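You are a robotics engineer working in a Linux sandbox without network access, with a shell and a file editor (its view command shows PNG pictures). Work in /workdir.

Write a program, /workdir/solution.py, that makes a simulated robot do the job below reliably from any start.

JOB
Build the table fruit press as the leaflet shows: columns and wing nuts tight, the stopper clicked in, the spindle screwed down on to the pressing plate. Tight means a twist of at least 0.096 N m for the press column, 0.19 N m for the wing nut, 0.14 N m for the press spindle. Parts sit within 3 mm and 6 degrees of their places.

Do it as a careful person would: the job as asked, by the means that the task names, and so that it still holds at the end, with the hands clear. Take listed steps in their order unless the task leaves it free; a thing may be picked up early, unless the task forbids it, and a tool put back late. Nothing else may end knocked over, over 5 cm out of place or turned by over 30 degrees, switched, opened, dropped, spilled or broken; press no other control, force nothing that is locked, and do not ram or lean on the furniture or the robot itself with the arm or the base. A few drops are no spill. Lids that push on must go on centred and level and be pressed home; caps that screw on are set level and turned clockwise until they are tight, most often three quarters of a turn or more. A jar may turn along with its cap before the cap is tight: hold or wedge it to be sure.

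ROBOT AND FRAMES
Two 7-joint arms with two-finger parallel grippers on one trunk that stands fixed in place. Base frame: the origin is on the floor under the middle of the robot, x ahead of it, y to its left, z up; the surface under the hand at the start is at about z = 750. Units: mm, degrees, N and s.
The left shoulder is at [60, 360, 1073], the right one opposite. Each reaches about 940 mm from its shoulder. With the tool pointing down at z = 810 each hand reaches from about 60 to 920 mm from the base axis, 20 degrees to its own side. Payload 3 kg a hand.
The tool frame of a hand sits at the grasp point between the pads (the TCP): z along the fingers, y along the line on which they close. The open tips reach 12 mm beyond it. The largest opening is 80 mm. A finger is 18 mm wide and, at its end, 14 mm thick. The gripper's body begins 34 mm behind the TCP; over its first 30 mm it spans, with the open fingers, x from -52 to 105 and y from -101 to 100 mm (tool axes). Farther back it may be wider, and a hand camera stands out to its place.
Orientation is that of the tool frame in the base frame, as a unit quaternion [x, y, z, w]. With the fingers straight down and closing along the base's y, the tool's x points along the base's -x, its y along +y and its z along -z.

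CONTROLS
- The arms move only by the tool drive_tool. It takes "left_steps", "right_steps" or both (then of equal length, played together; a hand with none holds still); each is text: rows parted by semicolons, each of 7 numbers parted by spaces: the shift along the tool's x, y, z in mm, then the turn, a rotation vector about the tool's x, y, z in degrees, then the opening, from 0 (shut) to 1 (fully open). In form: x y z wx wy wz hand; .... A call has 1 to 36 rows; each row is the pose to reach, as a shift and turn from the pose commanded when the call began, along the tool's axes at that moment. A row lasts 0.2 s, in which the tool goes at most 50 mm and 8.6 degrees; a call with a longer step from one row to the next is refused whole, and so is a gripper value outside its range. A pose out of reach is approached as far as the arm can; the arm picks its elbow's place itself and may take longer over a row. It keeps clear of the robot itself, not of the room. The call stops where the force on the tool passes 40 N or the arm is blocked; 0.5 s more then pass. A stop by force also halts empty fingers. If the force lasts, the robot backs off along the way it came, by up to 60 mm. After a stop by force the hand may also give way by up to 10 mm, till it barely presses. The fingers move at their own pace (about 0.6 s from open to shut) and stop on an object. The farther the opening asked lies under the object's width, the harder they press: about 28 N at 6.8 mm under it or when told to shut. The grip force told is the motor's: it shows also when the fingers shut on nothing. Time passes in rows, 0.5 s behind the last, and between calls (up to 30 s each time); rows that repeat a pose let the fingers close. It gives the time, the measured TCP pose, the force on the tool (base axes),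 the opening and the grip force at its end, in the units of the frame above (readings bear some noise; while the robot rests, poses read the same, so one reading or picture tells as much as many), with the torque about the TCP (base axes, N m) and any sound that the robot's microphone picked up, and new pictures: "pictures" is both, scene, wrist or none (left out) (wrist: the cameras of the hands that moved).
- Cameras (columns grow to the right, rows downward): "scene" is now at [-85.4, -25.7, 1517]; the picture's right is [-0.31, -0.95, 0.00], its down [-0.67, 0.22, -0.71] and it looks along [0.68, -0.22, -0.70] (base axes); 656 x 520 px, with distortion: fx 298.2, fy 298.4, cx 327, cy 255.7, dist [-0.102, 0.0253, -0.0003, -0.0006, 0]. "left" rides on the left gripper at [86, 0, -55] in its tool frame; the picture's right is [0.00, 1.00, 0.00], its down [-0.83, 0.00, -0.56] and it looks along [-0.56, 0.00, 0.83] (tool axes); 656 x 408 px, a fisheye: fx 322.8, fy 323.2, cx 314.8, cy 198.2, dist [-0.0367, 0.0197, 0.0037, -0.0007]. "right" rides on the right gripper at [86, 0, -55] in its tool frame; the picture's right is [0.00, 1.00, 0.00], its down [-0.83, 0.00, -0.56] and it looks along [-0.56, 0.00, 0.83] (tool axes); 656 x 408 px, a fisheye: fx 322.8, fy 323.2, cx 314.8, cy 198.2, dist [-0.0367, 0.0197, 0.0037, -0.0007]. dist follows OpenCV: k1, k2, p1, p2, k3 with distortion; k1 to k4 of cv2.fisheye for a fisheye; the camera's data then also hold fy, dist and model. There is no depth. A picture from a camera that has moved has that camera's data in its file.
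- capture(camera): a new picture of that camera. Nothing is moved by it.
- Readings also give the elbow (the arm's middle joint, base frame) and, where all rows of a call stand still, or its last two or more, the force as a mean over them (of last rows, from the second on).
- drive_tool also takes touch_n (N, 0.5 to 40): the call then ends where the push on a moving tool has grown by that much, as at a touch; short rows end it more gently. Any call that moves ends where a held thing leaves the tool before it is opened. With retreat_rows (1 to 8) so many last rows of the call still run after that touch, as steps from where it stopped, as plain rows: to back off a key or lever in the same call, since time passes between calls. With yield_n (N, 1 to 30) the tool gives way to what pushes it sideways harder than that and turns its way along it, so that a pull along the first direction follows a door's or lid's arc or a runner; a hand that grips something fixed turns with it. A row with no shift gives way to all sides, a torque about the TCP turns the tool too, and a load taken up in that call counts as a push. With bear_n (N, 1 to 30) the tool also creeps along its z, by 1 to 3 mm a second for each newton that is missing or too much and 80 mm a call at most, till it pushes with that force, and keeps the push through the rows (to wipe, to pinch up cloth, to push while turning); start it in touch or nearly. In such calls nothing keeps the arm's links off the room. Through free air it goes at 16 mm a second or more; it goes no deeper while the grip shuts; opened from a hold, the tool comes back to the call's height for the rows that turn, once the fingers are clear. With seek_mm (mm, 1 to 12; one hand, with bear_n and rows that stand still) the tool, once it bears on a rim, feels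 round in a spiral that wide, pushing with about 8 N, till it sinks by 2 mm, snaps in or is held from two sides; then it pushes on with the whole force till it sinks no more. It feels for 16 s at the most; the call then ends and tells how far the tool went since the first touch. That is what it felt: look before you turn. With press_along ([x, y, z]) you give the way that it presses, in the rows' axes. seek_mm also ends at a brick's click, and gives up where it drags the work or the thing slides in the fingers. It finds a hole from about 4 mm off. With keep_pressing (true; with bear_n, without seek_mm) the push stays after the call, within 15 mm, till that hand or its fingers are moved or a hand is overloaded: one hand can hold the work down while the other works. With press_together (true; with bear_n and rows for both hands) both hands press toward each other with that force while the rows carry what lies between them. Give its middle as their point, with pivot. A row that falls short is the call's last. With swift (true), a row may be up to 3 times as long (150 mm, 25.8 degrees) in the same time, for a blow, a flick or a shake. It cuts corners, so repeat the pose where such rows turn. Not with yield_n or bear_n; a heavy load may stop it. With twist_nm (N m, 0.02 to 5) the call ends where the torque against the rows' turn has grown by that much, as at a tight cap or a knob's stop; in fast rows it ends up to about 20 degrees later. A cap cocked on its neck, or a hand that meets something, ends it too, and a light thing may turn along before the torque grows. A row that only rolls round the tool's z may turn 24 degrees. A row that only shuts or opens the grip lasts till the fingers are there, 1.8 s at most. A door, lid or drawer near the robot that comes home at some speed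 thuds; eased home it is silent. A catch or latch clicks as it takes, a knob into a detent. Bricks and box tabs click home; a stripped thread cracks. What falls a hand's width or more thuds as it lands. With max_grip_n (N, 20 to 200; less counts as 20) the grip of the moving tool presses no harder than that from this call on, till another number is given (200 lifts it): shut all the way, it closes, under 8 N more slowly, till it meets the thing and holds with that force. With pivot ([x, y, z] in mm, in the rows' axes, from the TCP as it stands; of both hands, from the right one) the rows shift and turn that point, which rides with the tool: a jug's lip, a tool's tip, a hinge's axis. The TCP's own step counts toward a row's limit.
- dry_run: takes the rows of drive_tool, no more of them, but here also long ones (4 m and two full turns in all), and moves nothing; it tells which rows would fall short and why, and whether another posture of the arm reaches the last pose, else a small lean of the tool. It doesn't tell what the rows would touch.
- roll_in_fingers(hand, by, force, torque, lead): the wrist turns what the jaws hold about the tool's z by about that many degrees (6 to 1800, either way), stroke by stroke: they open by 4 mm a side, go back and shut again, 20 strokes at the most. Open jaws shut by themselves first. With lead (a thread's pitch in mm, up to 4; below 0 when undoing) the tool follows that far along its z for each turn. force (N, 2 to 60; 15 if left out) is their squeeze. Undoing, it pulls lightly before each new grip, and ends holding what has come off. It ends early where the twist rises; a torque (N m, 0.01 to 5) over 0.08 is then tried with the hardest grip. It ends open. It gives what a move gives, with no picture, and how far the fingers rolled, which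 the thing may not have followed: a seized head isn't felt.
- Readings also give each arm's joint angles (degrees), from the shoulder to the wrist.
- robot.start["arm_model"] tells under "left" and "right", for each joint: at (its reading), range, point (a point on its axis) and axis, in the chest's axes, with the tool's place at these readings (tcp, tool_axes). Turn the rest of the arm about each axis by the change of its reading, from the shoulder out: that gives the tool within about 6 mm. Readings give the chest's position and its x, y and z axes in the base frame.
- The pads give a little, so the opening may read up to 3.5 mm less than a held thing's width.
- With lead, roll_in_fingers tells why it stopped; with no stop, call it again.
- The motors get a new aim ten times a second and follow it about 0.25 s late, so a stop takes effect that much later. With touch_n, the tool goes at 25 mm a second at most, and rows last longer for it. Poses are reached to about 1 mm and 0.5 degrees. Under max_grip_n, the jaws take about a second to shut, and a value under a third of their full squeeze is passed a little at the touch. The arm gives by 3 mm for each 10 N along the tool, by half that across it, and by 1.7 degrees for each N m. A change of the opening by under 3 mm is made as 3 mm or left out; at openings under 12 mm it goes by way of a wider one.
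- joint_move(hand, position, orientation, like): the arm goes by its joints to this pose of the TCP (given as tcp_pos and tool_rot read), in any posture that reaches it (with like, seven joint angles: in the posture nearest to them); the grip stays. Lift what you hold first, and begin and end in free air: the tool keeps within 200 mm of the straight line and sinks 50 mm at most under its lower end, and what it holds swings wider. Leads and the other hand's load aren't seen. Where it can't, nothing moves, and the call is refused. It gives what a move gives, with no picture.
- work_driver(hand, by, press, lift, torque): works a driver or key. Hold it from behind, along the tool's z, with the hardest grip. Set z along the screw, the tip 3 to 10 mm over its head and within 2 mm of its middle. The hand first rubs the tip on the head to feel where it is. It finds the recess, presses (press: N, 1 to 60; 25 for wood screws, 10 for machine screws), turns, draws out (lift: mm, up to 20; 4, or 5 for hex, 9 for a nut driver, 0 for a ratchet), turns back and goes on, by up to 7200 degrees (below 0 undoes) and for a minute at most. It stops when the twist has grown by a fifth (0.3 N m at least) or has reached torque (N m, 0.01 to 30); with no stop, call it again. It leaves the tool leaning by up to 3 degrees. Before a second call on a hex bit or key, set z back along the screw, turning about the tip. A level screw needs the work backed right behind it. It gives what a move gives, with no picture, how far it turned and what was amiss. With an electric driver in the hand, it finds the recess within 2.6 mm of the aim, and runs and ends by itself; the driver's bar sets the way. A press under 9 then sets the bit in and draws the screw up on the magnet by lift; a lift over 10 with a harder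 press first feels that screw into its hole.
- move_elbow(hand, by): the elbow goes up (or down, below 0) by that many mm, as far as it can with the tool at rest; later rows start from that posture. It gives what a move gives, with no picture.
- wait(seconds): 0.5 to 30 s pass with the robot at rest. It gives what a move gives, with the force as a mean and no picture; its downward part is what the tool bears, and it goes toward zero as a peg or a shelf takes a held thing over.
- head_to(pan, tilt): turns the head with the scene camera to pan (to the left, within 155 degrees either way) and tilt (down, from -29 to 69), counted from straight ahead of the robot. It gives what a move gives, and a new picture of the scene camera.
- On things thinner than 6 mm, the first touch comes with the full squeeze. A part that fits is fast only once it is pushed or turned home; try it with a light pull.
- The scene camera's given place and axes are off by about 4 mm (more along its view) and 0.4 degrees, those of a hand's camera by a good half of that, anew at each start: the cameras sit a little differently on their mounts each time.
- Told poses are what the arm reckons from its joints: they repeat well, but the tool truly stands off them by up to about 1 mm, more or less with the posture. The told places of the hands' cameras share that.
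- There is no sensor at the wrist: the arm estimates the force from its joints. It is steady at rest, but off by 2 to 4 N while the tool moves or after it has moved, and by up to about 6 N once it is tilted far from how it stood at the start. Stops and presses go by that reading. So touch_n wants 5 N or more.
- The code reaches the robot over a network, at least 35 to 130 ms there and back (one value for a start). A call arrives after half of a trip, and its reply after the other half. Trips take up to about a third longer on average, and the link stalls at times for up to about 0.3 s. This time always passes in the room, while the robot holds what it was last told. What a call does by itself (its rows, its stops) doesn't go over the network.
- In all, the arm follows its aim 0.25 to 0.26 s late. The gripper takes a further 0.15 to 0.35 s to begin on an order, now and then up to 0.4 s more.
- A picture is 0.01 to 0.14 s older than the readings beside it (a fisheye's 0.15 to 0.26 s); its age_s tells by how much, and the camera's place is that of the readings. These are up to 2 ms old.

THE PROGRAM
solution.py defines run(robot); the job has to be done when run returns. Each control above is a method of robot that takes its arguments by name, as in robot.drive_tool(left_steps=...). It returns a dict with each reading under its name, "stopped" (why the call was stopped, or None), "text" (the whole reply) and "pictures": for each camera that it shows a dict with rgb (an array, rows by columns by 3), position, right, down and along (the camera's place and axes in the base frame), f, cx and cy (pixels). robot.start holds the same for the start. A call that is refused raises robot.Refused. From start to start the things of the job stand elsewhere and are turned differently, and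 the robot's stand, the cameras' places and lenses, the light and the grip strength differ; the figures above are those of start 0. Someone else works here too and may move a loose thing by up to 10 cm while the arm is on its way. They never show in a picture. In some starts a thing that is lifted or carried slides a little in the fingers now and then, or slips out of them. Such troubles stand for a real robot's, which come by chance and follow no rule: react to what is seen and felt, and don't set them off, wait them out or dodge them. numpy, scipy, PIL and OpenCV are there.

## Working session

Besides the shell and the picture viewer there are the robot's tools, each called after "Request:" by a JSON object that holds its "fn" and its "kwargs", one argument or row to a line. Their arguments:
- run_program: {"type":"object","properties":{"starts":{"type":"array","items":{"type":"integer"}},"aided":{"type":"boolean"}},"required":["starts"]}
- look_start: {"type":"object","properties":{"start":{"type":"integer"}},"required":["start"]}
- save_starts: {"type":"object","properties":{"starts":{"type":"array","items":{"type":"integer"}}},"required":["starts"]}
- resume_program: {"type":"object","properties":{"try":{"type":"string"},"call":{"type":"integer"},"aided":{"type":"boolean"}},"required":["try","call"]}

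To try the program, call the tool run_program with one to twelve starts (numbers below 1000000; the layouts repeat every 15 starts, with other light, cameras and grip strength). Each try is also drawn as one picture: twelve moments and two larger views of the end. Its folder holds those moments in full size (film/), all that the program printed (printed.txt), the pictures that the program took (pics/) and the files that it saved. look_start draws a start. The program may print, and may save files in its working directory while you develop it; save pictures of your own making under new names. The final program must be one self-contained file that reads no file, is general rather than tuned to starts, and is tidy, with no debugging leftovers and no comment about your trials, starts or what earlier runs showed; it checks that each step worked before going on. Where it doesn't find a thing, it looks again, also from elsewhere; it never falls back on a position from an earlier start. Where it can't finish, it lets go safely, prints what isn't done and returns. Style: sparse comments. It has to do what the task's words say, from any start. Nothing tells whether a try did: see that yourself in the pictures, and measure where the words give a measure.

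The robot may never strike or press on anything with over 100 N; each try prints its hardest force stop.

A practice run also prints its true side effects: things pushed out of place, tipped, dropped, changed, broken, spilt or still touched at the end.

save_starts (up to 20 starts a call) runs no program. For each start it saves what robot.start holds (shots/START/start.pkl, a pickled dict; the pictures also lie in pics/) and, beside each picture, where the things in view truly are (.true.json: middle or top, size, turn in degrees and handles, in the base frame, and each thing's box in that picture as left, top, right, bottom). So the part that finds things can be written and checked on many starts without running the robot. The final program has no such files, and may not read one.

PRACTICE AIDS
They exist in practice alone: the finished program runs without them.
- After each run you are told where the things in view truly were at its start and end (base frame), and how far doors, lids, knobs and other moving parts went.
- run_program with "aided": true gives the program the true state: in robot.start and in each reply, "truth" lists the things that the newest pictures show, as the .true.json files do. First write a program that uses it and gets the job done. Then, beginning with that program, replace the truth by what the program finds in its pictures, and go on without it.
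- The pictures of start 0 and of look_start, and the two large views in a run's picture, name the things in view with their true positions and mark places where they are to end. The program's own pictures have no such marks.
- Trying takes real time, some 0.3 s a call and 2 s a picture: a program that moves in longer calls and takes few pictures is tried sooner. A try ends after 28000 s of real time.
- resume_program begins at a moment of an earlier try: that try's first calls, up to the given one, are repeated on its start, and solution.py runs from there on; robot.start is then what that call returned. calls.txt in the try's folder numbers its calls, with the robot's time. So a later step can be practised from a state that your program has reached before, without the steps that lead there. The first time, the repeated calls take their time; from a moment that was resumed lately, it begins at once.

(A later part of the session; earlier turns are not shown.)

Request:
{"fn": "run_program", "kwargs": {
  "starts": [46,32,49,38,39,58,44,52,57,55,50,56],
  "aided": true
}}

```text
start 46: the program ran to its end; ended at 1049 s after 681 calls; force stops 0; side effects: none; picture: runs/016_start46/film.png
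truly, at the start (base frame, mm): basket slat middle [552.0, 312.0, 808.0], turned 0.0 degrees; basket slat middle [552.0, 266.0, 808.0], turned 0.0 degrees; basket slat middle [552.0, 220.0, 808.0], turned 0.0 degrees; basket slat middle [552.0, 174.0, 808.0], turned 0.0 degrees; basket slat middle [552.0, 128.0, 808.0], turned 0.0 degrees; basket slat middle [608.0, 312.0, 808.0], turned 0.0 degrees; basket slat middle [608.0, 266.0, 808.0], turned 0.0 degrees; basket slat middle [608.0, 220.0, 808.0], turned 0.0 degrees; basket slat middle [608.0, 174.0, 808.0], turned 0.0 degrees; basket slat middle [608.0, 128.0, 808.0], turned 0.0 degrees; basket hoop middle [816.0, 263.0, 771.0], turned -120.0 degrees; pressing plate middle [699.0, -492.0, 807.0], turned 157.0 degrees; cross bar middle [780.0, -60.0, 783.0], turned -90.0 degrees; drain stopper middle [802.0, -231.0, 770.0], turned -19.0 degrees; press column middle [615.0, -250.0, 825.0], turned -90.0 degrees; press column middle [680.0, -250.0, 825.0], turned -90.0 degrees
truly, at the end (base frame, mm): basket slat middle [679.0, -61.0, 828.0], turned 0.0 degrees; basket slat middle [588.0, -31.0, 828.0], turned 144.0 degrees; basket slat middle [669.0, -90.0, 828.0], turned -36.0 degrees; basket slat middle [644.0, -108.0, 828.0], turned 108.0 degrees; basket slat middle [669.0, -31.0, 828.0], turned 36.0 degrees; basket slat middle [579.0, -60.0, 828.0], turned 0.0 degrees; basket slat middle [588.0, -90.0, 828.0], turned 36.0 degrees; basket slat middle [644.0, -13.0, 828.0], turned 72.0 degrees; basket slat middle [613.0, -13.0, 828.0], turned -72.0 degrees; basket slat middle [613.0, -108.0, 828.0], turned 72.0 degrees; basket hoop middle [628.0, -61.0, 864.0], turned -90.0 degrees; pressing plate middle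 [628.0, -60.0, 835.0], turned 149.0 degrees; cross bar middle [629.0, -61.0, 907.0], turned -90.0 degrees; drain stopper middle [558.0, -60.0, 799.0], turned 165.0 degrees; press column middle [629.0, -165.0, 862.0], turned -75.0 degrees; press column middle [629.0, 45.0, 862.0], turned -90.0 degrees
1049 The press is built.

start 32: the program ran to its end; ended at 1039 s after 692 calls; force stops 0; side effects: none; picture: runs/016_start32/film.png
truly, at the start (base frame, mm): basket slat middle [552.0, 262.0, 808.0], turned 0.0 degrees; basket slat middle [552.0, 216.0, 808.0], turned 0.0 degrees; basket slat middle [552.0, 170.0, 808.0], turned 0.0 degrees; basket slat middle [552.0, 124.0, 808.0], turned 0.0 degrees; basket slat middle [552.0, 78.0, 808.0], turned 0.0 degrees; basket slat middle [608.0, 262.0, 808.0], turned 0.0 degrees; basket slat middle [608.0, 216.0, 808.0], turned 0.0 degrees; basket slat middle [608.0, 170.0, 808.0], turned 0.0 degrees; basket slat middle [608.0, 124.0, 808.0], turned 0.0 degrees; basket slat middle [608.0, 78.0, 808.0], turned 0.0 degrees; basket hoop middle [790.0, 272.0, 769.0], turned -134.0 degrees; pressing plate middle [643.0, -485.0, 811.0], turned -165.0 degrees; cross bar middle [780.0, -110.0, 783.0], turned -90.0 degrees; drain stopper middle [725.0, -318.0, 770.0], turned 26.0 degrees; press column middle [615.0, -300.0, 825.0], turned -90.0 degrees; press column middle [680.0, -300.0, 825.0], turned -90.0 degrees
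truly, at the end (base frame, mm): basket slat middle [588.0, -139.0, 828.0], turned 35.0 degrees; basket slat middle [669.0, -80.0, 828.0], turned 36.0 degrees; basket slat middle [669.0, -138.0, 828.0], turned -36.0 degrees; basket slat middle [614.0, -157.0, 828.0], turned 72.0 degrees; basket slat middle [644.0, -62.0, 828.0], turned 72.0 degrees; basket slat middle [579.0, -109.0, 828.0], turned -1.0 degrees; basket slat middle [679.0, -109.0, 828.0], turned 0.0 degrees; basket slat middle [589.0, -80.0, 828.0], turned -36.0 degrees; basket slat middle [644.0, -157.0, 828.0], turned -72.0 degrees; basket slat middle [613.0, -62.0, 828.0], turned 108.0 degrees; basket hoop middle [630.0, -110.0, 864.0], turned -90.0 degrees; pressing plate middle [629.0, -108.0, 835.0], turned -133.0 degrees; cross bar middle [628.0, -110.0, 907.0], turned -90.0 degrees; drain stopper middle [558.0, -109.0, 799.0], turned 150.0 degrees; press column middle [629.0, -214.0, 862.0], turned -75.0 degrees; press column middle [629.0, -4.0, 862.0], turned -75.0 degrees
303 slat: it is no longer where it was
332 slat: it is no longer where it was
1039 The press is built.

start 49: the program ran to its end; ended at 1283 s after 804 calls; force stops 0; side effects: none; picture: runs/016_start49/film.png
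truly, at the start (base frame, mm): basket slat middle [552.0, 162.0, 808.0], turned 0.0 degrees; basket slat middle [552.0, 116.0, 808.0], turned 0.0 degrees; basket slat middle [552.0, 70.0, 808.0], turned 0.0 degrees; basket slat middle [552.0, 24.0, 808.0], turned 0.0 degrees; basket slat middle [552.0, -22.0, 808.0], turned 0.0 degrees; basket slat middle [608.0, 162.0, 808.0], turned 0.0 degrees; basket slat middle [608.0, 116.0, 808.0], turned 0.0 degrees; basket slat middle [608.0, 70.0, 808.0], turned 0.0 degrees; basket slat middle [608.0, 24.0, 808.0], turned 0.0 degrees; basket slat middle [608.0, -22.0, 808.0], turned 0.0 degrees; basket hoop middle [802.0, 166.0, 769.0], turned -39.0 degrees; pressing plate middle [720.0, -584.0, 811.0], turned 60.0 degrees; cross bar middle [780.0, -210.0, 783.0], turned -90.0 degrees; drain stopper middle [512.0, -139.0, 770.0], turned -137.0 degrees; press column middle [615.0, -400.0, 825.0], turned -90.0 degrees; press column middle [680.0, -400.0, 825.0], turned -90.0 degrees
truly, at the end (base frame, mm): basket slat middle [578.0, -210.0, 828.0], turned 0.0 degrees; basket slat middle [669.0, -181.0, 828.0], turned 36.0 degrees; basket slat middle [669.0, -239.0, 828.0], turned -36.0 degrees; basket slat middle [644.0, -163.0, 828.0], turned -108.0 degrees; basket slat middle [613.0, -257.0, 828.0], turned 72.0 degrees; basket slat middle [588.0, -180.0, 828.0], turned -36.0 degrees; basket slat middle [678.0, -210.0, 828.0], turned 0.0 degrees; basket slat middle [588.0, -239.0, 828.0], turned -144.0 degrees; basket slat middle [644.0, -257.0, 828.0], turned -72.0 degrees; basket slat middle [613.0, -162.0, 828.0], turned 108.0 degrees; basket hoop middle [629.0, -210.0, 864.0], turned -90.0 degrees; pressing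 plate middle [627.0, -209.0, 835.0], turned 89.0 degrees; cross bar middle [629.0, -210.0, 907.0], turned -90.0 degrees; drain stopper middle [557.0, -210.0, 799.0], turned -166.0 degrees; press column middle [628.0, -315.0, 862.0], turned -90.0 degrees; press column middle [628.0, -105.0, 862.0], turned -90.0 degrees
596 slat: the left arm did not get there
1282 The press is built.

start 38: the program ran to its end; ended at 1106 s after 729 calls; force stops 0; side effects: none; picture: runs/016_start38/film.png
truly, at the start (base frame, mm): basket slat middle [552.0, 262.0, 808.0], turned 0.0 degrees; basket slat middle [552.0, 216.0, 808.0], turned 0.0 degrees; basket slat middle [552.0, 170.0, 808.0], turned 0.0 degrees; basket slat middle [552.0, 124.0, 808.0], turned 0.0 degrees; basket slat middle [552.0, 78.0, 808.0], turned 0.0 degrees; basket slat middle [608.0, 262.0, 808.0], turned 0.0 degrees; basket slat middle [608.0, 216.0, 808.0], turned 0.0 degrees; basket slat middle [608.0, 170.0, 808.0], turned 0.0 degrees; basket slat middle [608.0, 124.0, 808.0], turned 0.0 degrees; basket slat middle [608.0, 78.0, 808.0], turned 0.0 degrees; basket hoop middle [727.0, 159.0, 771.0], turned -173.0 degrees; pressing plate middle [715.0, -435.0, 811.0], turned -90.0 degrees; cross bar middle [780.0, -110.0, 783.0], turned -90.0 degrees; drain stopper middle [722.0, -274.0, 770.0], turned 26.0 degrees; press column middle [615.0, -300.0, 825.0], turned -90.0 degrees; press column middle [680.0, -300.0, 825.0], turned -90.0 degrees
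truly, at the end (base frame, mm): basket slat middle [588.0, -139.0, 828.0], turned 36.0 degrees; basket slat middle [669.0, -80.0, 828.0], turned 36.0 degrees; basket slat middle [669.0, -139.0, 828.0], turned -36.0 degrees; basket slat middle [644.0, -62.0, 828.0], turned -108.0 degrees; basket slat middle [614.0, -157.0, 828.0], turned 72.0 degrees; basket slat middle [579.0, -109.0, 828.0], turned 0.0 degrees; basket slat middle [679.0, -110.0, 828.0], turned 0.0 degrees; basket slat middle [588.0, -80.0, 828.0], turned -36.0 degrees; basket slat middle [644.0, -157.0, 828.0], turned -72.0 degrees; basket slat middle [614.0, -62.0, 828.0], turned 108.0 degrees; basket hoop middle [629.0, -110.0, 864.0], turned 90.0 degrees; pressing plate middle [629.0, -110.0, 835.0], turned -66.0 degrees; cross bar middle [630.0, -110.0, 907.0], turned -90.0 degrees; drain stopper middle [558.0, -109.0, 799.0], turned -14.0 degrees; press column middle [629.0, -214.0, 862.0], turned -75.0 degrees; press column middle [629.0, -4.0, 862.0], turned -75.0 degrees
243 column: it does not sit right
1106 The press is built.

start 39: the program ran to its end; ended at 1050 s after 686 calls; force stops 0; side effects: none; picture: runs/016_start39/film.png
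truly, at the start (base frame, mm): basket slat middle [552.0, 212.0, 808.0], turned 0.0 degrees; basket slat middle [552.0, 166.0, 808.0], turned 0.0 degrees; basket slat middle [552.0, 120.0, 808.0], turned 0.0 degrees; basket slat middle [552.0, 74.0, 808.0], turned 0.0 degrees; basket slat middle [552.0, 28.0, 808.0], turned 0.0 degrees; basket slat middle [608.0, 212.0, 808.0], turned 0.0 degrees; basket slat middle [608.0, 166.0, 808.0], turned 0.0 degrees; basket slat middle [608.0, 120.0, 808.0], turned 0.0 degrees; basket slat middle [608.0, 74.0, 808.0], turned 0.0 degrees; basket slat middle [608.0, 28.0, 808.0], turned 0.0 degrees; basket hoop middle [690.0, 173.0, 771.0], turned 1.0 degrees; pressing plate middle [650.0, -592.0, 807.0], turned 13.0 degrees; cross bar middle [780.0, -160.0, 783.0], turned -90.0 degrees; drain stopper middle [510.0, -454.0, 770.0], turned -146.0 degrees; press column middle [615.0, -350.0, 825.0], turned -90.0 degrees; press column middle [680.0, -350.0, 825.0], turned -90.0 degrees
truly, at the end (base frame, mm): basket slat middle [590.0, -189.0, 828.0], turned 36.0 degrees; basket slat middle [671.0, -130.0, 828.0], turned 36.0 degrees; basket slat middle [671.0, -188.0, 828.0], turned -36.0 degrees; basket slat middle [615.0, -111.0, 828.0], turned 108.0 degrees; basket slat middle [646.0, -112.0, 828.0], turned 72.0 degrees; basket slat middle [580.0, -159.0, 828.0], turned 0.0 degrees; basket slat middle [680.0, -159.0, 828.0], turned 0.0 degrees; basket slat middle [590.0, -130.0, 828.0], turned -36.0 degrees; basket slat middle [646.0, -207.0, 828.0], turned -72.0 degrees; basket slat middle [615.0, -206.0, 828.0], turned 72.0 degrees; basket hoop middle [631.0, -159.0, 864.0], turned -90.0 degrees; pressing plate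 middle [631.0, -160.0, 835.0], turned -2.0 degrees; cross bar middle [630.0, -159.0, 907.0], turned -90.0 degrees; drain stopper middle [560.0, -159.0, 799.0], turned 14.0 degrees; press column middle [631.0, -54.0, 862.0], turned -60.0 degrees; press column middle [630.0, -264.0, 862.0], turned -75.0 degrees
1050 Not done: slat

start 58: the program ran to its end; ended at 1105 s after 717 calls; force stops 0; side effects: none; picture: runs/016_start58/film.png
truly, at the start (base frame, mm): basket slat middle [602.0, 362.0, 808.0], turned 0.0 degrees; basket slat middle [602.0, 316.0, 808.0], turned 0.0 degrees; basket slat middle [602.0, 270.0, 808.0], turned 0.0 degrees; basket slat middle [602.0, 224.0, 808.0], turned 0.0 degrees; basket slat middle [602.0, 178.0, 808.0], turned 0.0 degrees; basket slat middle [658.0, 362.0, 808.0], turned 0.0 degrees; basket slat middle [658.0, 316.0, 808.0], turned 0.0 degrees; basket slat middle [658.0, 270.0, 808.0], turned 0.0 degrees; basket slat middle [658.0, 224.0, 808.0], turned 0.0 degrees; basket slat middle [658.0, 178.0, 808.0], turned 0.0 degrees; basket hoop middle [838.0, 385.0, 768.0], turned -88.0 degrees; pressing plate middle [658.0, -410.0, 811.0], turned 10.0 degrees; cross bar middle [830.0, -10.0, 783.0], turned -90.0 degrees; drain stopper middle [516.0, 66.0, 758.0], turned 159.0 degrees; press column middle [665.0, -200.0, 825.0], turned -90.0 degrees; press column middle [730.0, -200.0, 825.0], turned -90.0 degrees
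truly, at the end (base frame, mm): basket slat middle [729.0, -10.0, 828.0], turned 0.0 degrees; basket slat middle [719.0, -39.0, 828.0], turned -36.0 degrees; basket slat middle [694.0, 38.0, 828.0], turned 72.0 degrees; basket slat middle [694.0, -57.0, 828.0], turned 108.0 degrees; basket slat middle [719.0, 20.0, 828.0], turned 36.0 degrees; basket slat middle [629.0, -10.0, 828.0], turned 0.0 degrees; basket slat middle [639.0, -39.0, 828.0], turned 36.0 degrees; basket slat middle [638.0, 20.0, 828.0], turned 144.0 degrees; basket slat middle [663.0, -57.0, 828.0], turned 72.0 degrees; basket slat middle [663.0, 38.0, 828.0], turned 108.0 degrees; basket hoop middle [679.0, -9.0, 864.0], turned -90.0 degrees; pressing plate middle [678.0, -8.0, 835.0], turned 35.0 degrees; cross bar middle [678.0, -10.0, 907.0], turned -90.0 degrees; drain stopper middle [608.0, -10.0, 799.0], turned 7.0 degrees; press column middle [679.0, -115.0, 862.0], turned -75.0 degrees; press column middle [679.0, 95.0, 862.0], turned -90.0 degrees
387 slat: it left the fingers
773 nut: it left the fingers
957 spindle: it left the fingers
1105 The press is built.

start 44: the program ran to its end; ended at 1503 s after 797 calls; force stops 0; side effects: none; picture: runs/016_start44/film.png
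truly, at the start (base frame, mm): basket slat middle [602.0, 212.0, 808.0], turned 0.0 degrees; basket slat middle [602.0, 166.0, 808.0], turned 0.0 degrees; basket slat middle [602.0, 120.0, 808.0], turned 0.0 degrees; basket slat middle [602.0, 74.0, 808.0], turned 0.0 degrees; basket slat middle [602.0, 28.0, 808.0], turned 0.0 degrees; basket slat middle [658.0, 212.0, 808.0], turned 0.0 degrees; basket slat middle [658.0, 166.0, 808.0], turned 0.0 degrees; basket slat middle [658.0, 120.0, 808.0], turned 0.0 degrees; basket slat middle [658.0, 74.0, 808.0], turned 0.0 degrees; basket slat middle [658.0, 28.0, 808.0], turned 0.0 degrees; basket hoop middle [829.0, 198.0, 771.0], turned 163.0 degrees; pressing plate middle [809.0, -532.0, 811.0], turned 23.0 degrees; cross bar middle [830.0, -160.0, 783.0], turned -90.0 degrees; drain stopper middle [731.0, -387.0, 770.0], turned -3.0 degrees; press column middle [665.0, -350.0, 825.0], turned -90.0 degrees; press column middle [730.0, -350.0, 825.0], turned -90.0 degrees
truly, at the end (base frame, mm): basket slat middle [640.0, -129.0, 828.0], turned 144.0 degrees; basket slat middle [730.0, -159.0, 828.0], turned 0.0 degrees; basket slat middle [720.0, -189.0, 828.0], turned -36.0 degrees; basket slat middle [696.0, -112.0, 828.0], turned -108.0 degrees; basket slat middle [665.0, -111.0, 828.0], turned -72.0 degrees; basket slat middle [630.0, -159.0, 828.0], turned 0.0 degrees; basket slat middle [639.0, -188.0, 828.0], turned 36.0 degrees; basket slat middle [721.0, -130.0, 828.0], turned 36.0 degrees; basket slat middle [695.0, -207.0, 828.0], turned -72.0 degrees; basket slat middle [665.0, -206.0, 828.0], turned 72.0 degrees; basket hoop middle [681.0, -159.0, 864.0], turned 90.0 degrees; pressing plate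 middle [680.0, -158.0, 835.0], turned 47.0 degrees; cross bar middle [680.0, -159.0, 907.0], turned -91.0 degrees; drain stopper middle [609.0, -159.0, 799.0], turned 20.0 degrees; press column middle [681.0, -54.0, 862.0], turned -60.0 degrees; press column middle [680.0, -264.0, 862.0], turned -75.0 degrees
341 column: it does not get tight
495 column: it does not get tight
562 column: it does not get tight
642 column: it does not get tight
716 column: it does not get tight
806 column: it does not get tight
878 column: it does not get tight
942 column: it does not get tight
1022 column: it does not get tight
1098 column: it does not get tight
1503 time cap

start 52: the program ran to its end; ended at 1227 s after 773 calls; force stops 0; side effects: none; picture: runs/016_start52/film.png
truly, at the start (base frame, mm): basket slat middle [552.0, 312.0, 808.0], turned 0.0 degrees; basket slat middle [552.0, 266.0, 808.0], turned 0.0 degrees; basket slat middle [552.0, 220.0, 808.0], turned 0.0 degrees; basket slat middle [552.0, 174.0, 808.0], turned 0.0 degrees; basket slat middle [552.0, 128.0, 808.0], turned 0.0 degrees; basket slat middle [608.0, 312.0, 808.0], turned 0.0 degrees; basket slat middle [608.0, 266.0, 808.0], turned 0.0 degrees; basket slat middle [608.0, 220.0, 808.0], turned 0.0 degrees; basket slat middle [608.0, 174.0, 808.0], turned 0.0 degrees; basket slat middle [608.0, 128.0, 808.0], turned 0.0 degrees; basket hoop middle [737.0, 219.0, 771.0], turned -44.0 degrees; pressing plate middle [723.0, -430.0, 811.0], turned -177.0 degrees; cross bar middle [780.0, -60.0, 783.0], turned -90.0 degrees; drain stopper middle [722.0, -283.0, 770.0], turned -7.0 degrees; press column middle [615.0, -250.0, 825.0], turned -90.0 degrees; press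 column middle [680.0, -250.0, 825.0], turned -90.0 degrees
truly, at the end (base frame, mm): basket slat middle [678.0, -60.0, 828.0], turned 0.0 degrees; basket slat middle [669.0, -89.0, 828.0], turned -36.0 degrees; basket slat middle [644.0, -12.0, 828.0], turned 72.0 degrees; basket slat middle [644.0, -107.0, 828.0], turned 108.0 degrees; basket slat middle [669.0, -30.0, 828.0], turned 36.0 degrees; basket slat middle [579.0, -60.0, 828.0], turned 0.0 degrees; basket slat middle [589.0, -89.0, 828.0], turned 36.0 degrees; basket slat middle [613.0, -12.0, 828.0], turned 108.0 degrees; basket slat middle [588.0, -30.0, 828.0], turned 144.0 degrees; basket slat middle [613.0, -107.0, 828.0], turned 72.0 degrees; basket hoop middle [628.0, -60.0, 864.0], turned 90.0 degrees; pressing plate middle [628.0, -59.0, 835.0], turned -159.0 degrees; cross bar middle [629.0, -61.0, 907.0], turned -90.0 degrees; drain stopper middle [558.0, -60.0, 799.0], turned 3.0 degrees; press column middle [629.0, -165.0, 862.0], turned -75.0 degrees; press column middle [629.0, 45.0, 862.0], turned -75.0 degrees
331 column: it does not get tight
492 slat: it is no longer where it was
547 slat: it is no longer where it was
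1227 The press is built.

start 57: the program ran to its end; ended at 1097 s after 703 calls; force stops 0; side effects: none; picture: runs/016_start57/film.png
truly, at the start (base frame, mm): basket slat middle [552.0, 312.0, 808.0], turned 0.0 degrees; basket slat middle [552.0, 266.0, 808.0], turned 0.0 degrees; basket slat middle [552.0, 220.0, 808.0], turned 0.0 degrees; basket slat middle [552.0, 174.0, 808.0], turned 0.0 degrees; basket slat middle [552.0, 128.0, 808.0], turned 0.0 degrees; basket slat middle [608.0, 312.0, 808.0], turned 0.0 degrees; basket slat middle [608.0, 266.0, 808.0], turned 0.0 degrees; basket slat middle [608.0, 220.0, 808.0], turned 0.0 degrees; basket slat middle [608.0, 174.0, 808.0], turned 0.0 degrees; basket slat middle [608.0, 128.0, 808.0], turned 0.0 degrees; basket hoop middle [752.0, 245.0, 771.0], turned 78.0 degrees; pressing plate middle [793.0, -280.0, 811.0], turned -74.0 degrees; cross bar middle [780.0, -60.0, 783.0], turned -90.0 degrees; drain stopper middle [825.0, -50.0, 767.0], turned 14.0 degrees; press column middle [615.0, -250.0, 825.0], turned -90.0 degrees; press column middle [680.0, -250.0, 825.0], turned -90.0 degrees
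truly, at the end (base frame, mm): basket slat middle [679.0, -60.0, 828.0], turned 0.0 degrees; basket slat middle [670.0, -89.0, 828.0], turned -36.0 degrees; basket slat middle [645.0, -12.0, 828.0], turned 72.0 degrees; basket slat middle [614.0, -107.0, 828.0], turned -108.0 degrees; basket slat middle [670.0, -31.0, 828.0], turned 36.0 degrees; basket slat middle [580.0, -60.0, 828.0], turned 0.0 degrees; basket slat middle [589.0, -89.0, 828.0], turned 35.0 degrees; basket slat middle [590.0, -30.0, 828.0], turned 144.0 degrees; basket slat middle [614.0, -12.0, 828.0], turned -72.0 degrees; basket slat middle [645.0, -107.0, 828.0], turned -72.0 degrees; basket hoop middle [630.0, -60.0, 864.0], turned 90.0 degrees; pressing plate middle [629.0, -60.0, 835.0], turned -54.0 degrees; cross bar middle [630.0, -60.0, 907.0], turned -90.0 degrees; drain stopper middle [559.0, -60.0, 799.0], turned -45.0 degrees; press column middle [629.0, -165.0, 862.0], turned -75.0 degrees; press column middle [630.0, 45.0, 862.0], turned -75.0 degrees
1097 The press is built.

start 55: the program ran to its end; ended at 1059 s after 693 calls; force stops 0; side effects: none; picture: runs/016_start55/film.png
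truly, at the start (base frame, mm): basket slat middle [552.0, 312.0, 808.0], turned 0.0 degrees; basket slat middle [552.0, 266.0, 808.0], turned 0.0 degrees; basket slat middle [552.0, 220.0, 808.0], turned 0.0 degrees; basket slat middle [552.0, 174.0, 808.0], turned 0.0 degrees; basket slat middle [552.0, 128.0, 808.0], turned 0.0 degrees; basket slat middle [608.0, 312.0, 808.0], turned 0.0 degrees; basket slat middle [608.0, 266.0, 808.0], turned 0.0 degrees; basket slat middle [608.0, 220.0, 808.0], turned 0.0 degrees; basket slat middle [608.0, 174.0, 808.0], turned 0.0 degrees; basket slat middle [608.0, 128.0, 808.0], turned 0.0 degrees; basket hoop middle [756.0, 310.0, 771.0], turned 47.0 degrees; pressing plate middle [777.0, -326.0, 811.0], turned 8.0 degrees; cross bar middle [780.0, -60.0, 783.0], turned -90.0 degrees; drain stopper middle [473.0, -429.0, 758.0], turned -162.0 degrees; press column middle [615.0, -250.0, 825.0], turned -90.0 degrees; press column middle [680.0, -250.0, 825.0], turned -90.0 degrees
truly, at the end (base frame, mm): basket slat middle [680.0, -60.0, 828.0], turned 0.0 degrees; basket slat middle [671.0, -89.0, 828.0], turned -36.0 degrees; basket slat middle [615.0, -107.0, 828.0], turned -109.0 degrees; basket slat middle [671.0, -30.0, 828.0], turned 36.0 degrees; basket slat middle [646.0, -12.0, 828.0], turned -108.0 degrees; basket slat middle [581.0, -60.0, 828.0], turned 0.0 degrees; basket slat middle [591.0, -89.0, 828.0], turned 35.0 degrees; basket slat middle [591.0, -30.0, 828.0], turned 145.0 degrees; basket slat middle [615.0, -12.0, 828.0], turned 108.0 degrees; basket slat middle [646.0, -107.0, 828.0], turned -72.0 degrees; basket hoop middle [632.0, -59.0, 864.0], turned 90.0 degrees; pressing plate middle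 [630.0, -60.0, 835.0], turned 34.0 degrees; cross bar middle [631.0, -60.0, 907.0], turned -90.0 degrees; drain stopper middle [560.0, -59.0, 799.0], turned 107.0 degrees; press column middle [631.0, -165.0, 862.0], turned -75.0 degrees; press column middle [631.0, 45.0, 862.0], turned -90.0 degrees
1058 The press is built.

start 50: the program ran to its end; ended at 1502 s after 912 calls; force stops 0; side effects: none; picture: runs/016_start50/film.png
truly, at the start (base frame, mm): basket slat middle [652.0, 212.0, 808.0], turned 0.0 degrees; basket slat middle [652.0, 166.0, 808.0], turned 0.0 degrees; basket slat middle [652.0, 120.0, 808.0], turned 0.0 degrees; basket slat middle [652.0, 74.0, 808.0], turned 0.0 degrees; basket slat middle [652.0, 28.0, 808.0], turned 0.0 degrees; basket slat middle [708.0, 212.0, 808.0], turned 0.0 degrees; basket slat middle [708.0, 166.0, 808.0], turned 0.0 degrees; basket slat middle [708.0, 120.0, 808.0], turned 0.0 degrees; basket slat middle [708.0, 74.0, 808.0], turned 0.0 degrees; basket slat middle [708.0, 28.0, 808.0], turned 0.0 degrees; basket hoop middle [827.0, 233.0, 771.0], turned 142.0 degrees; pressing plate middle [911.0, -512.0, 811.0], turned -164.0 degrees; cross bar middle [880.0, -160.0, 783.0], turned -90.0 degrees; drain stopper middle [750.0, -530.0, 770.0], turned -110.0 degrees; press column middle [715.0, -350.0, 825.0], turned -90.0 degrees; press column middle [780.0, -350.0, 825.0], turned -90.0 degrees
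truly, at the end (base frame, mm): basket slat middle [689.0, -188.0, 828.0], turned 36.0 degrees; basket slat middle [779.0, -159.0, 828.0], turned 0.0 degrees; basket slat middle [770.0, -130.0, 828.0], turned 36.0 degrees; basket slat middle [745.0, -207.0, 828.0], turned -72.0 degrees; basket slat middle [745.0, -112.0, 828.0], turned 72.0 degrees; basket slat middle [679.0, -159.0, 828.0], turned 0.0 degrees; basket slat middle [714.0, -111.0, 828.0], turned 108.0 degrees; basket slat middle [689.0, -129.0, 828.0], turned -36.0 degrees; basket slat middle [714.0, -206.0, 828.0], turned -108.0 degrees; basket slat middle [770.0, -188.0, 828.0], turned -35.0 degrees; basket hoop middle [729.0, -159.0, 864.0], turned 90.0 degrees; pressing plate middle [729.0, -158.0, 835.0], turned 96.0 degrees; cross bar middle [739.0, -159.0, 907.0], turned -95.0 degrees; drain stopper middle [658.0, -159.0, 799.0], turned 120.0 degrees; press column middle [729.0, -54.0, 862.0], turned -60.0 degrees; press column middle [729.0, -264.0, 862.0], turned -75.0 degrees
219 column: the hand was stopped while it went back
308 column: it does not get tight
716 bar: it does not sit right
964 bar: it is not to be found
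1157 bar: it is not to be found
1364 bar: it is not to be found
1501 time cap

start 56: the program ran to its end; ended at 1144 s after 786 calls; force stops 0; side effects: none; picture: runs/016_start56/film.png
truly, at the start (base frame, mm): basket slat middle [552.0, 262.0, 808.0], turned 0.0 degrees; basket slat middle [552.0, 216.0, 808.0], turned 0.0 degrees; basket slat middle [552.0, 170.0, 808.0], turned 0.0 degrees; basket slat middle [552.0, 124.0, 808.0], turned 0.0 degrees; basket slat middle [552.0, 78.0, 808.0], turned 0.0 degrees; basket slat middle [608.0, 262.0, 808.0], turned 0.0 degrees; basket slat middle [608.0, 216.0, 808.0], turned 0.0 degrees; basket slat middle [608.0, 170.0, 808.0], turned 0.0 degrees; basket slat middle [608.0, 124.0, 808.0], turned 0.0 degrees; basket slat middle [608.0, 78.0, 808.0], turned 0.0 degrees; basket hoop middle [825.0, 237.0, 771.0], turned -124.0 degrees; pressing plate middle [723.0, -419.0, 811.0], turned -151.0 degrees; cross bar middle [780.0, -110.0, 783.0], turned -90.0 degrees; drain stopper middle [587.0, -544.0, 758.0], turned -58.0 degrees; press column middle [615.0, -300.0, 825.0], turned -90.0 degrees; press column middle [680.0, -300.0, 825.0], turned -90.0 degrees
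truly, at the end (base frame, mm): basket slat middle [680.0, -110.0, 828.0], turned 0.0 degrees; basket slat middle [615.0, -157.0, 828.0], turned -108.0 degrees; basket slat middle [670.0, -139.0, 828.0], turned -36.0 degrees; basket slat middle [646.0, -62.0, 828.0], turned 72.0 degrees; basket slat middle [646.0, -157.0, 828.0], turned -72.0 degrees; basket slat middle [580.0, -109.0, 828.0], turned 0.0 degrees; basket slat middle [590.0, -139.0, 828.0], turned 36.0 degrees; basket slat middle [590.0, -80.0, 828.0], turned 144.0 degrees; basket slat middle [615.0, -62.0, 828.0], turned 108.0 degrees; basket slat middle [671.0, -80.0, 828.0], turned -144.0 degrees; basket hoop middle [630.0, -109.0, 864.0], turned 90.0 degrees; pressing plate middle [630.0, -109.0, 835.0], turned -120.0 degrees; cross bar middle [631.0, -110.0, 907.0], turned -90.0 degrees; drain stopper middle [559.0, -109.0, 799.0], turned -24.0 degrees; press column middle [630.0, -215.0, 862.0], turned -75.0 degrees; press column middle [631.0, -5.0, 862.0], turned -67.0 degrees
100 stopper: it left the fingers
1144 The press is built.
```

```bash
cd /workdir; ls; ls runs | tail -30; wc -l src/*.py
```

```text
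build.sh
dev
m_left.png
m_right.png
m_scene.png
mk.sh
pics
runs
shots
solution.py
src
src_ctx6
src_ctx7a
src_ctx8a
src_ctx9a
src_run015
src_run016
start0
v.png
v2.png
v3.png
014_start23
014_start25
014_start26
014_start27
014_start28
014_start29
015_start165
015_start18
015_start21
015_start24
015_start31
015_start34
015_start35
015_start37
015_start40
015_start41
015_start42
015_start43
016_start32
016_start38
016_start39
016_start44
016_start46
016_start49
016_start50
016_start52
016_start55
016_start56
016_start57
016_start58
  260 src/10_motion.py
  144 src/20_shapes.py
  339 src/30_vision.py
  254 src/35_world.py
  256 src/40_plan.py
  597 src/50_job.py
 1850 total
```

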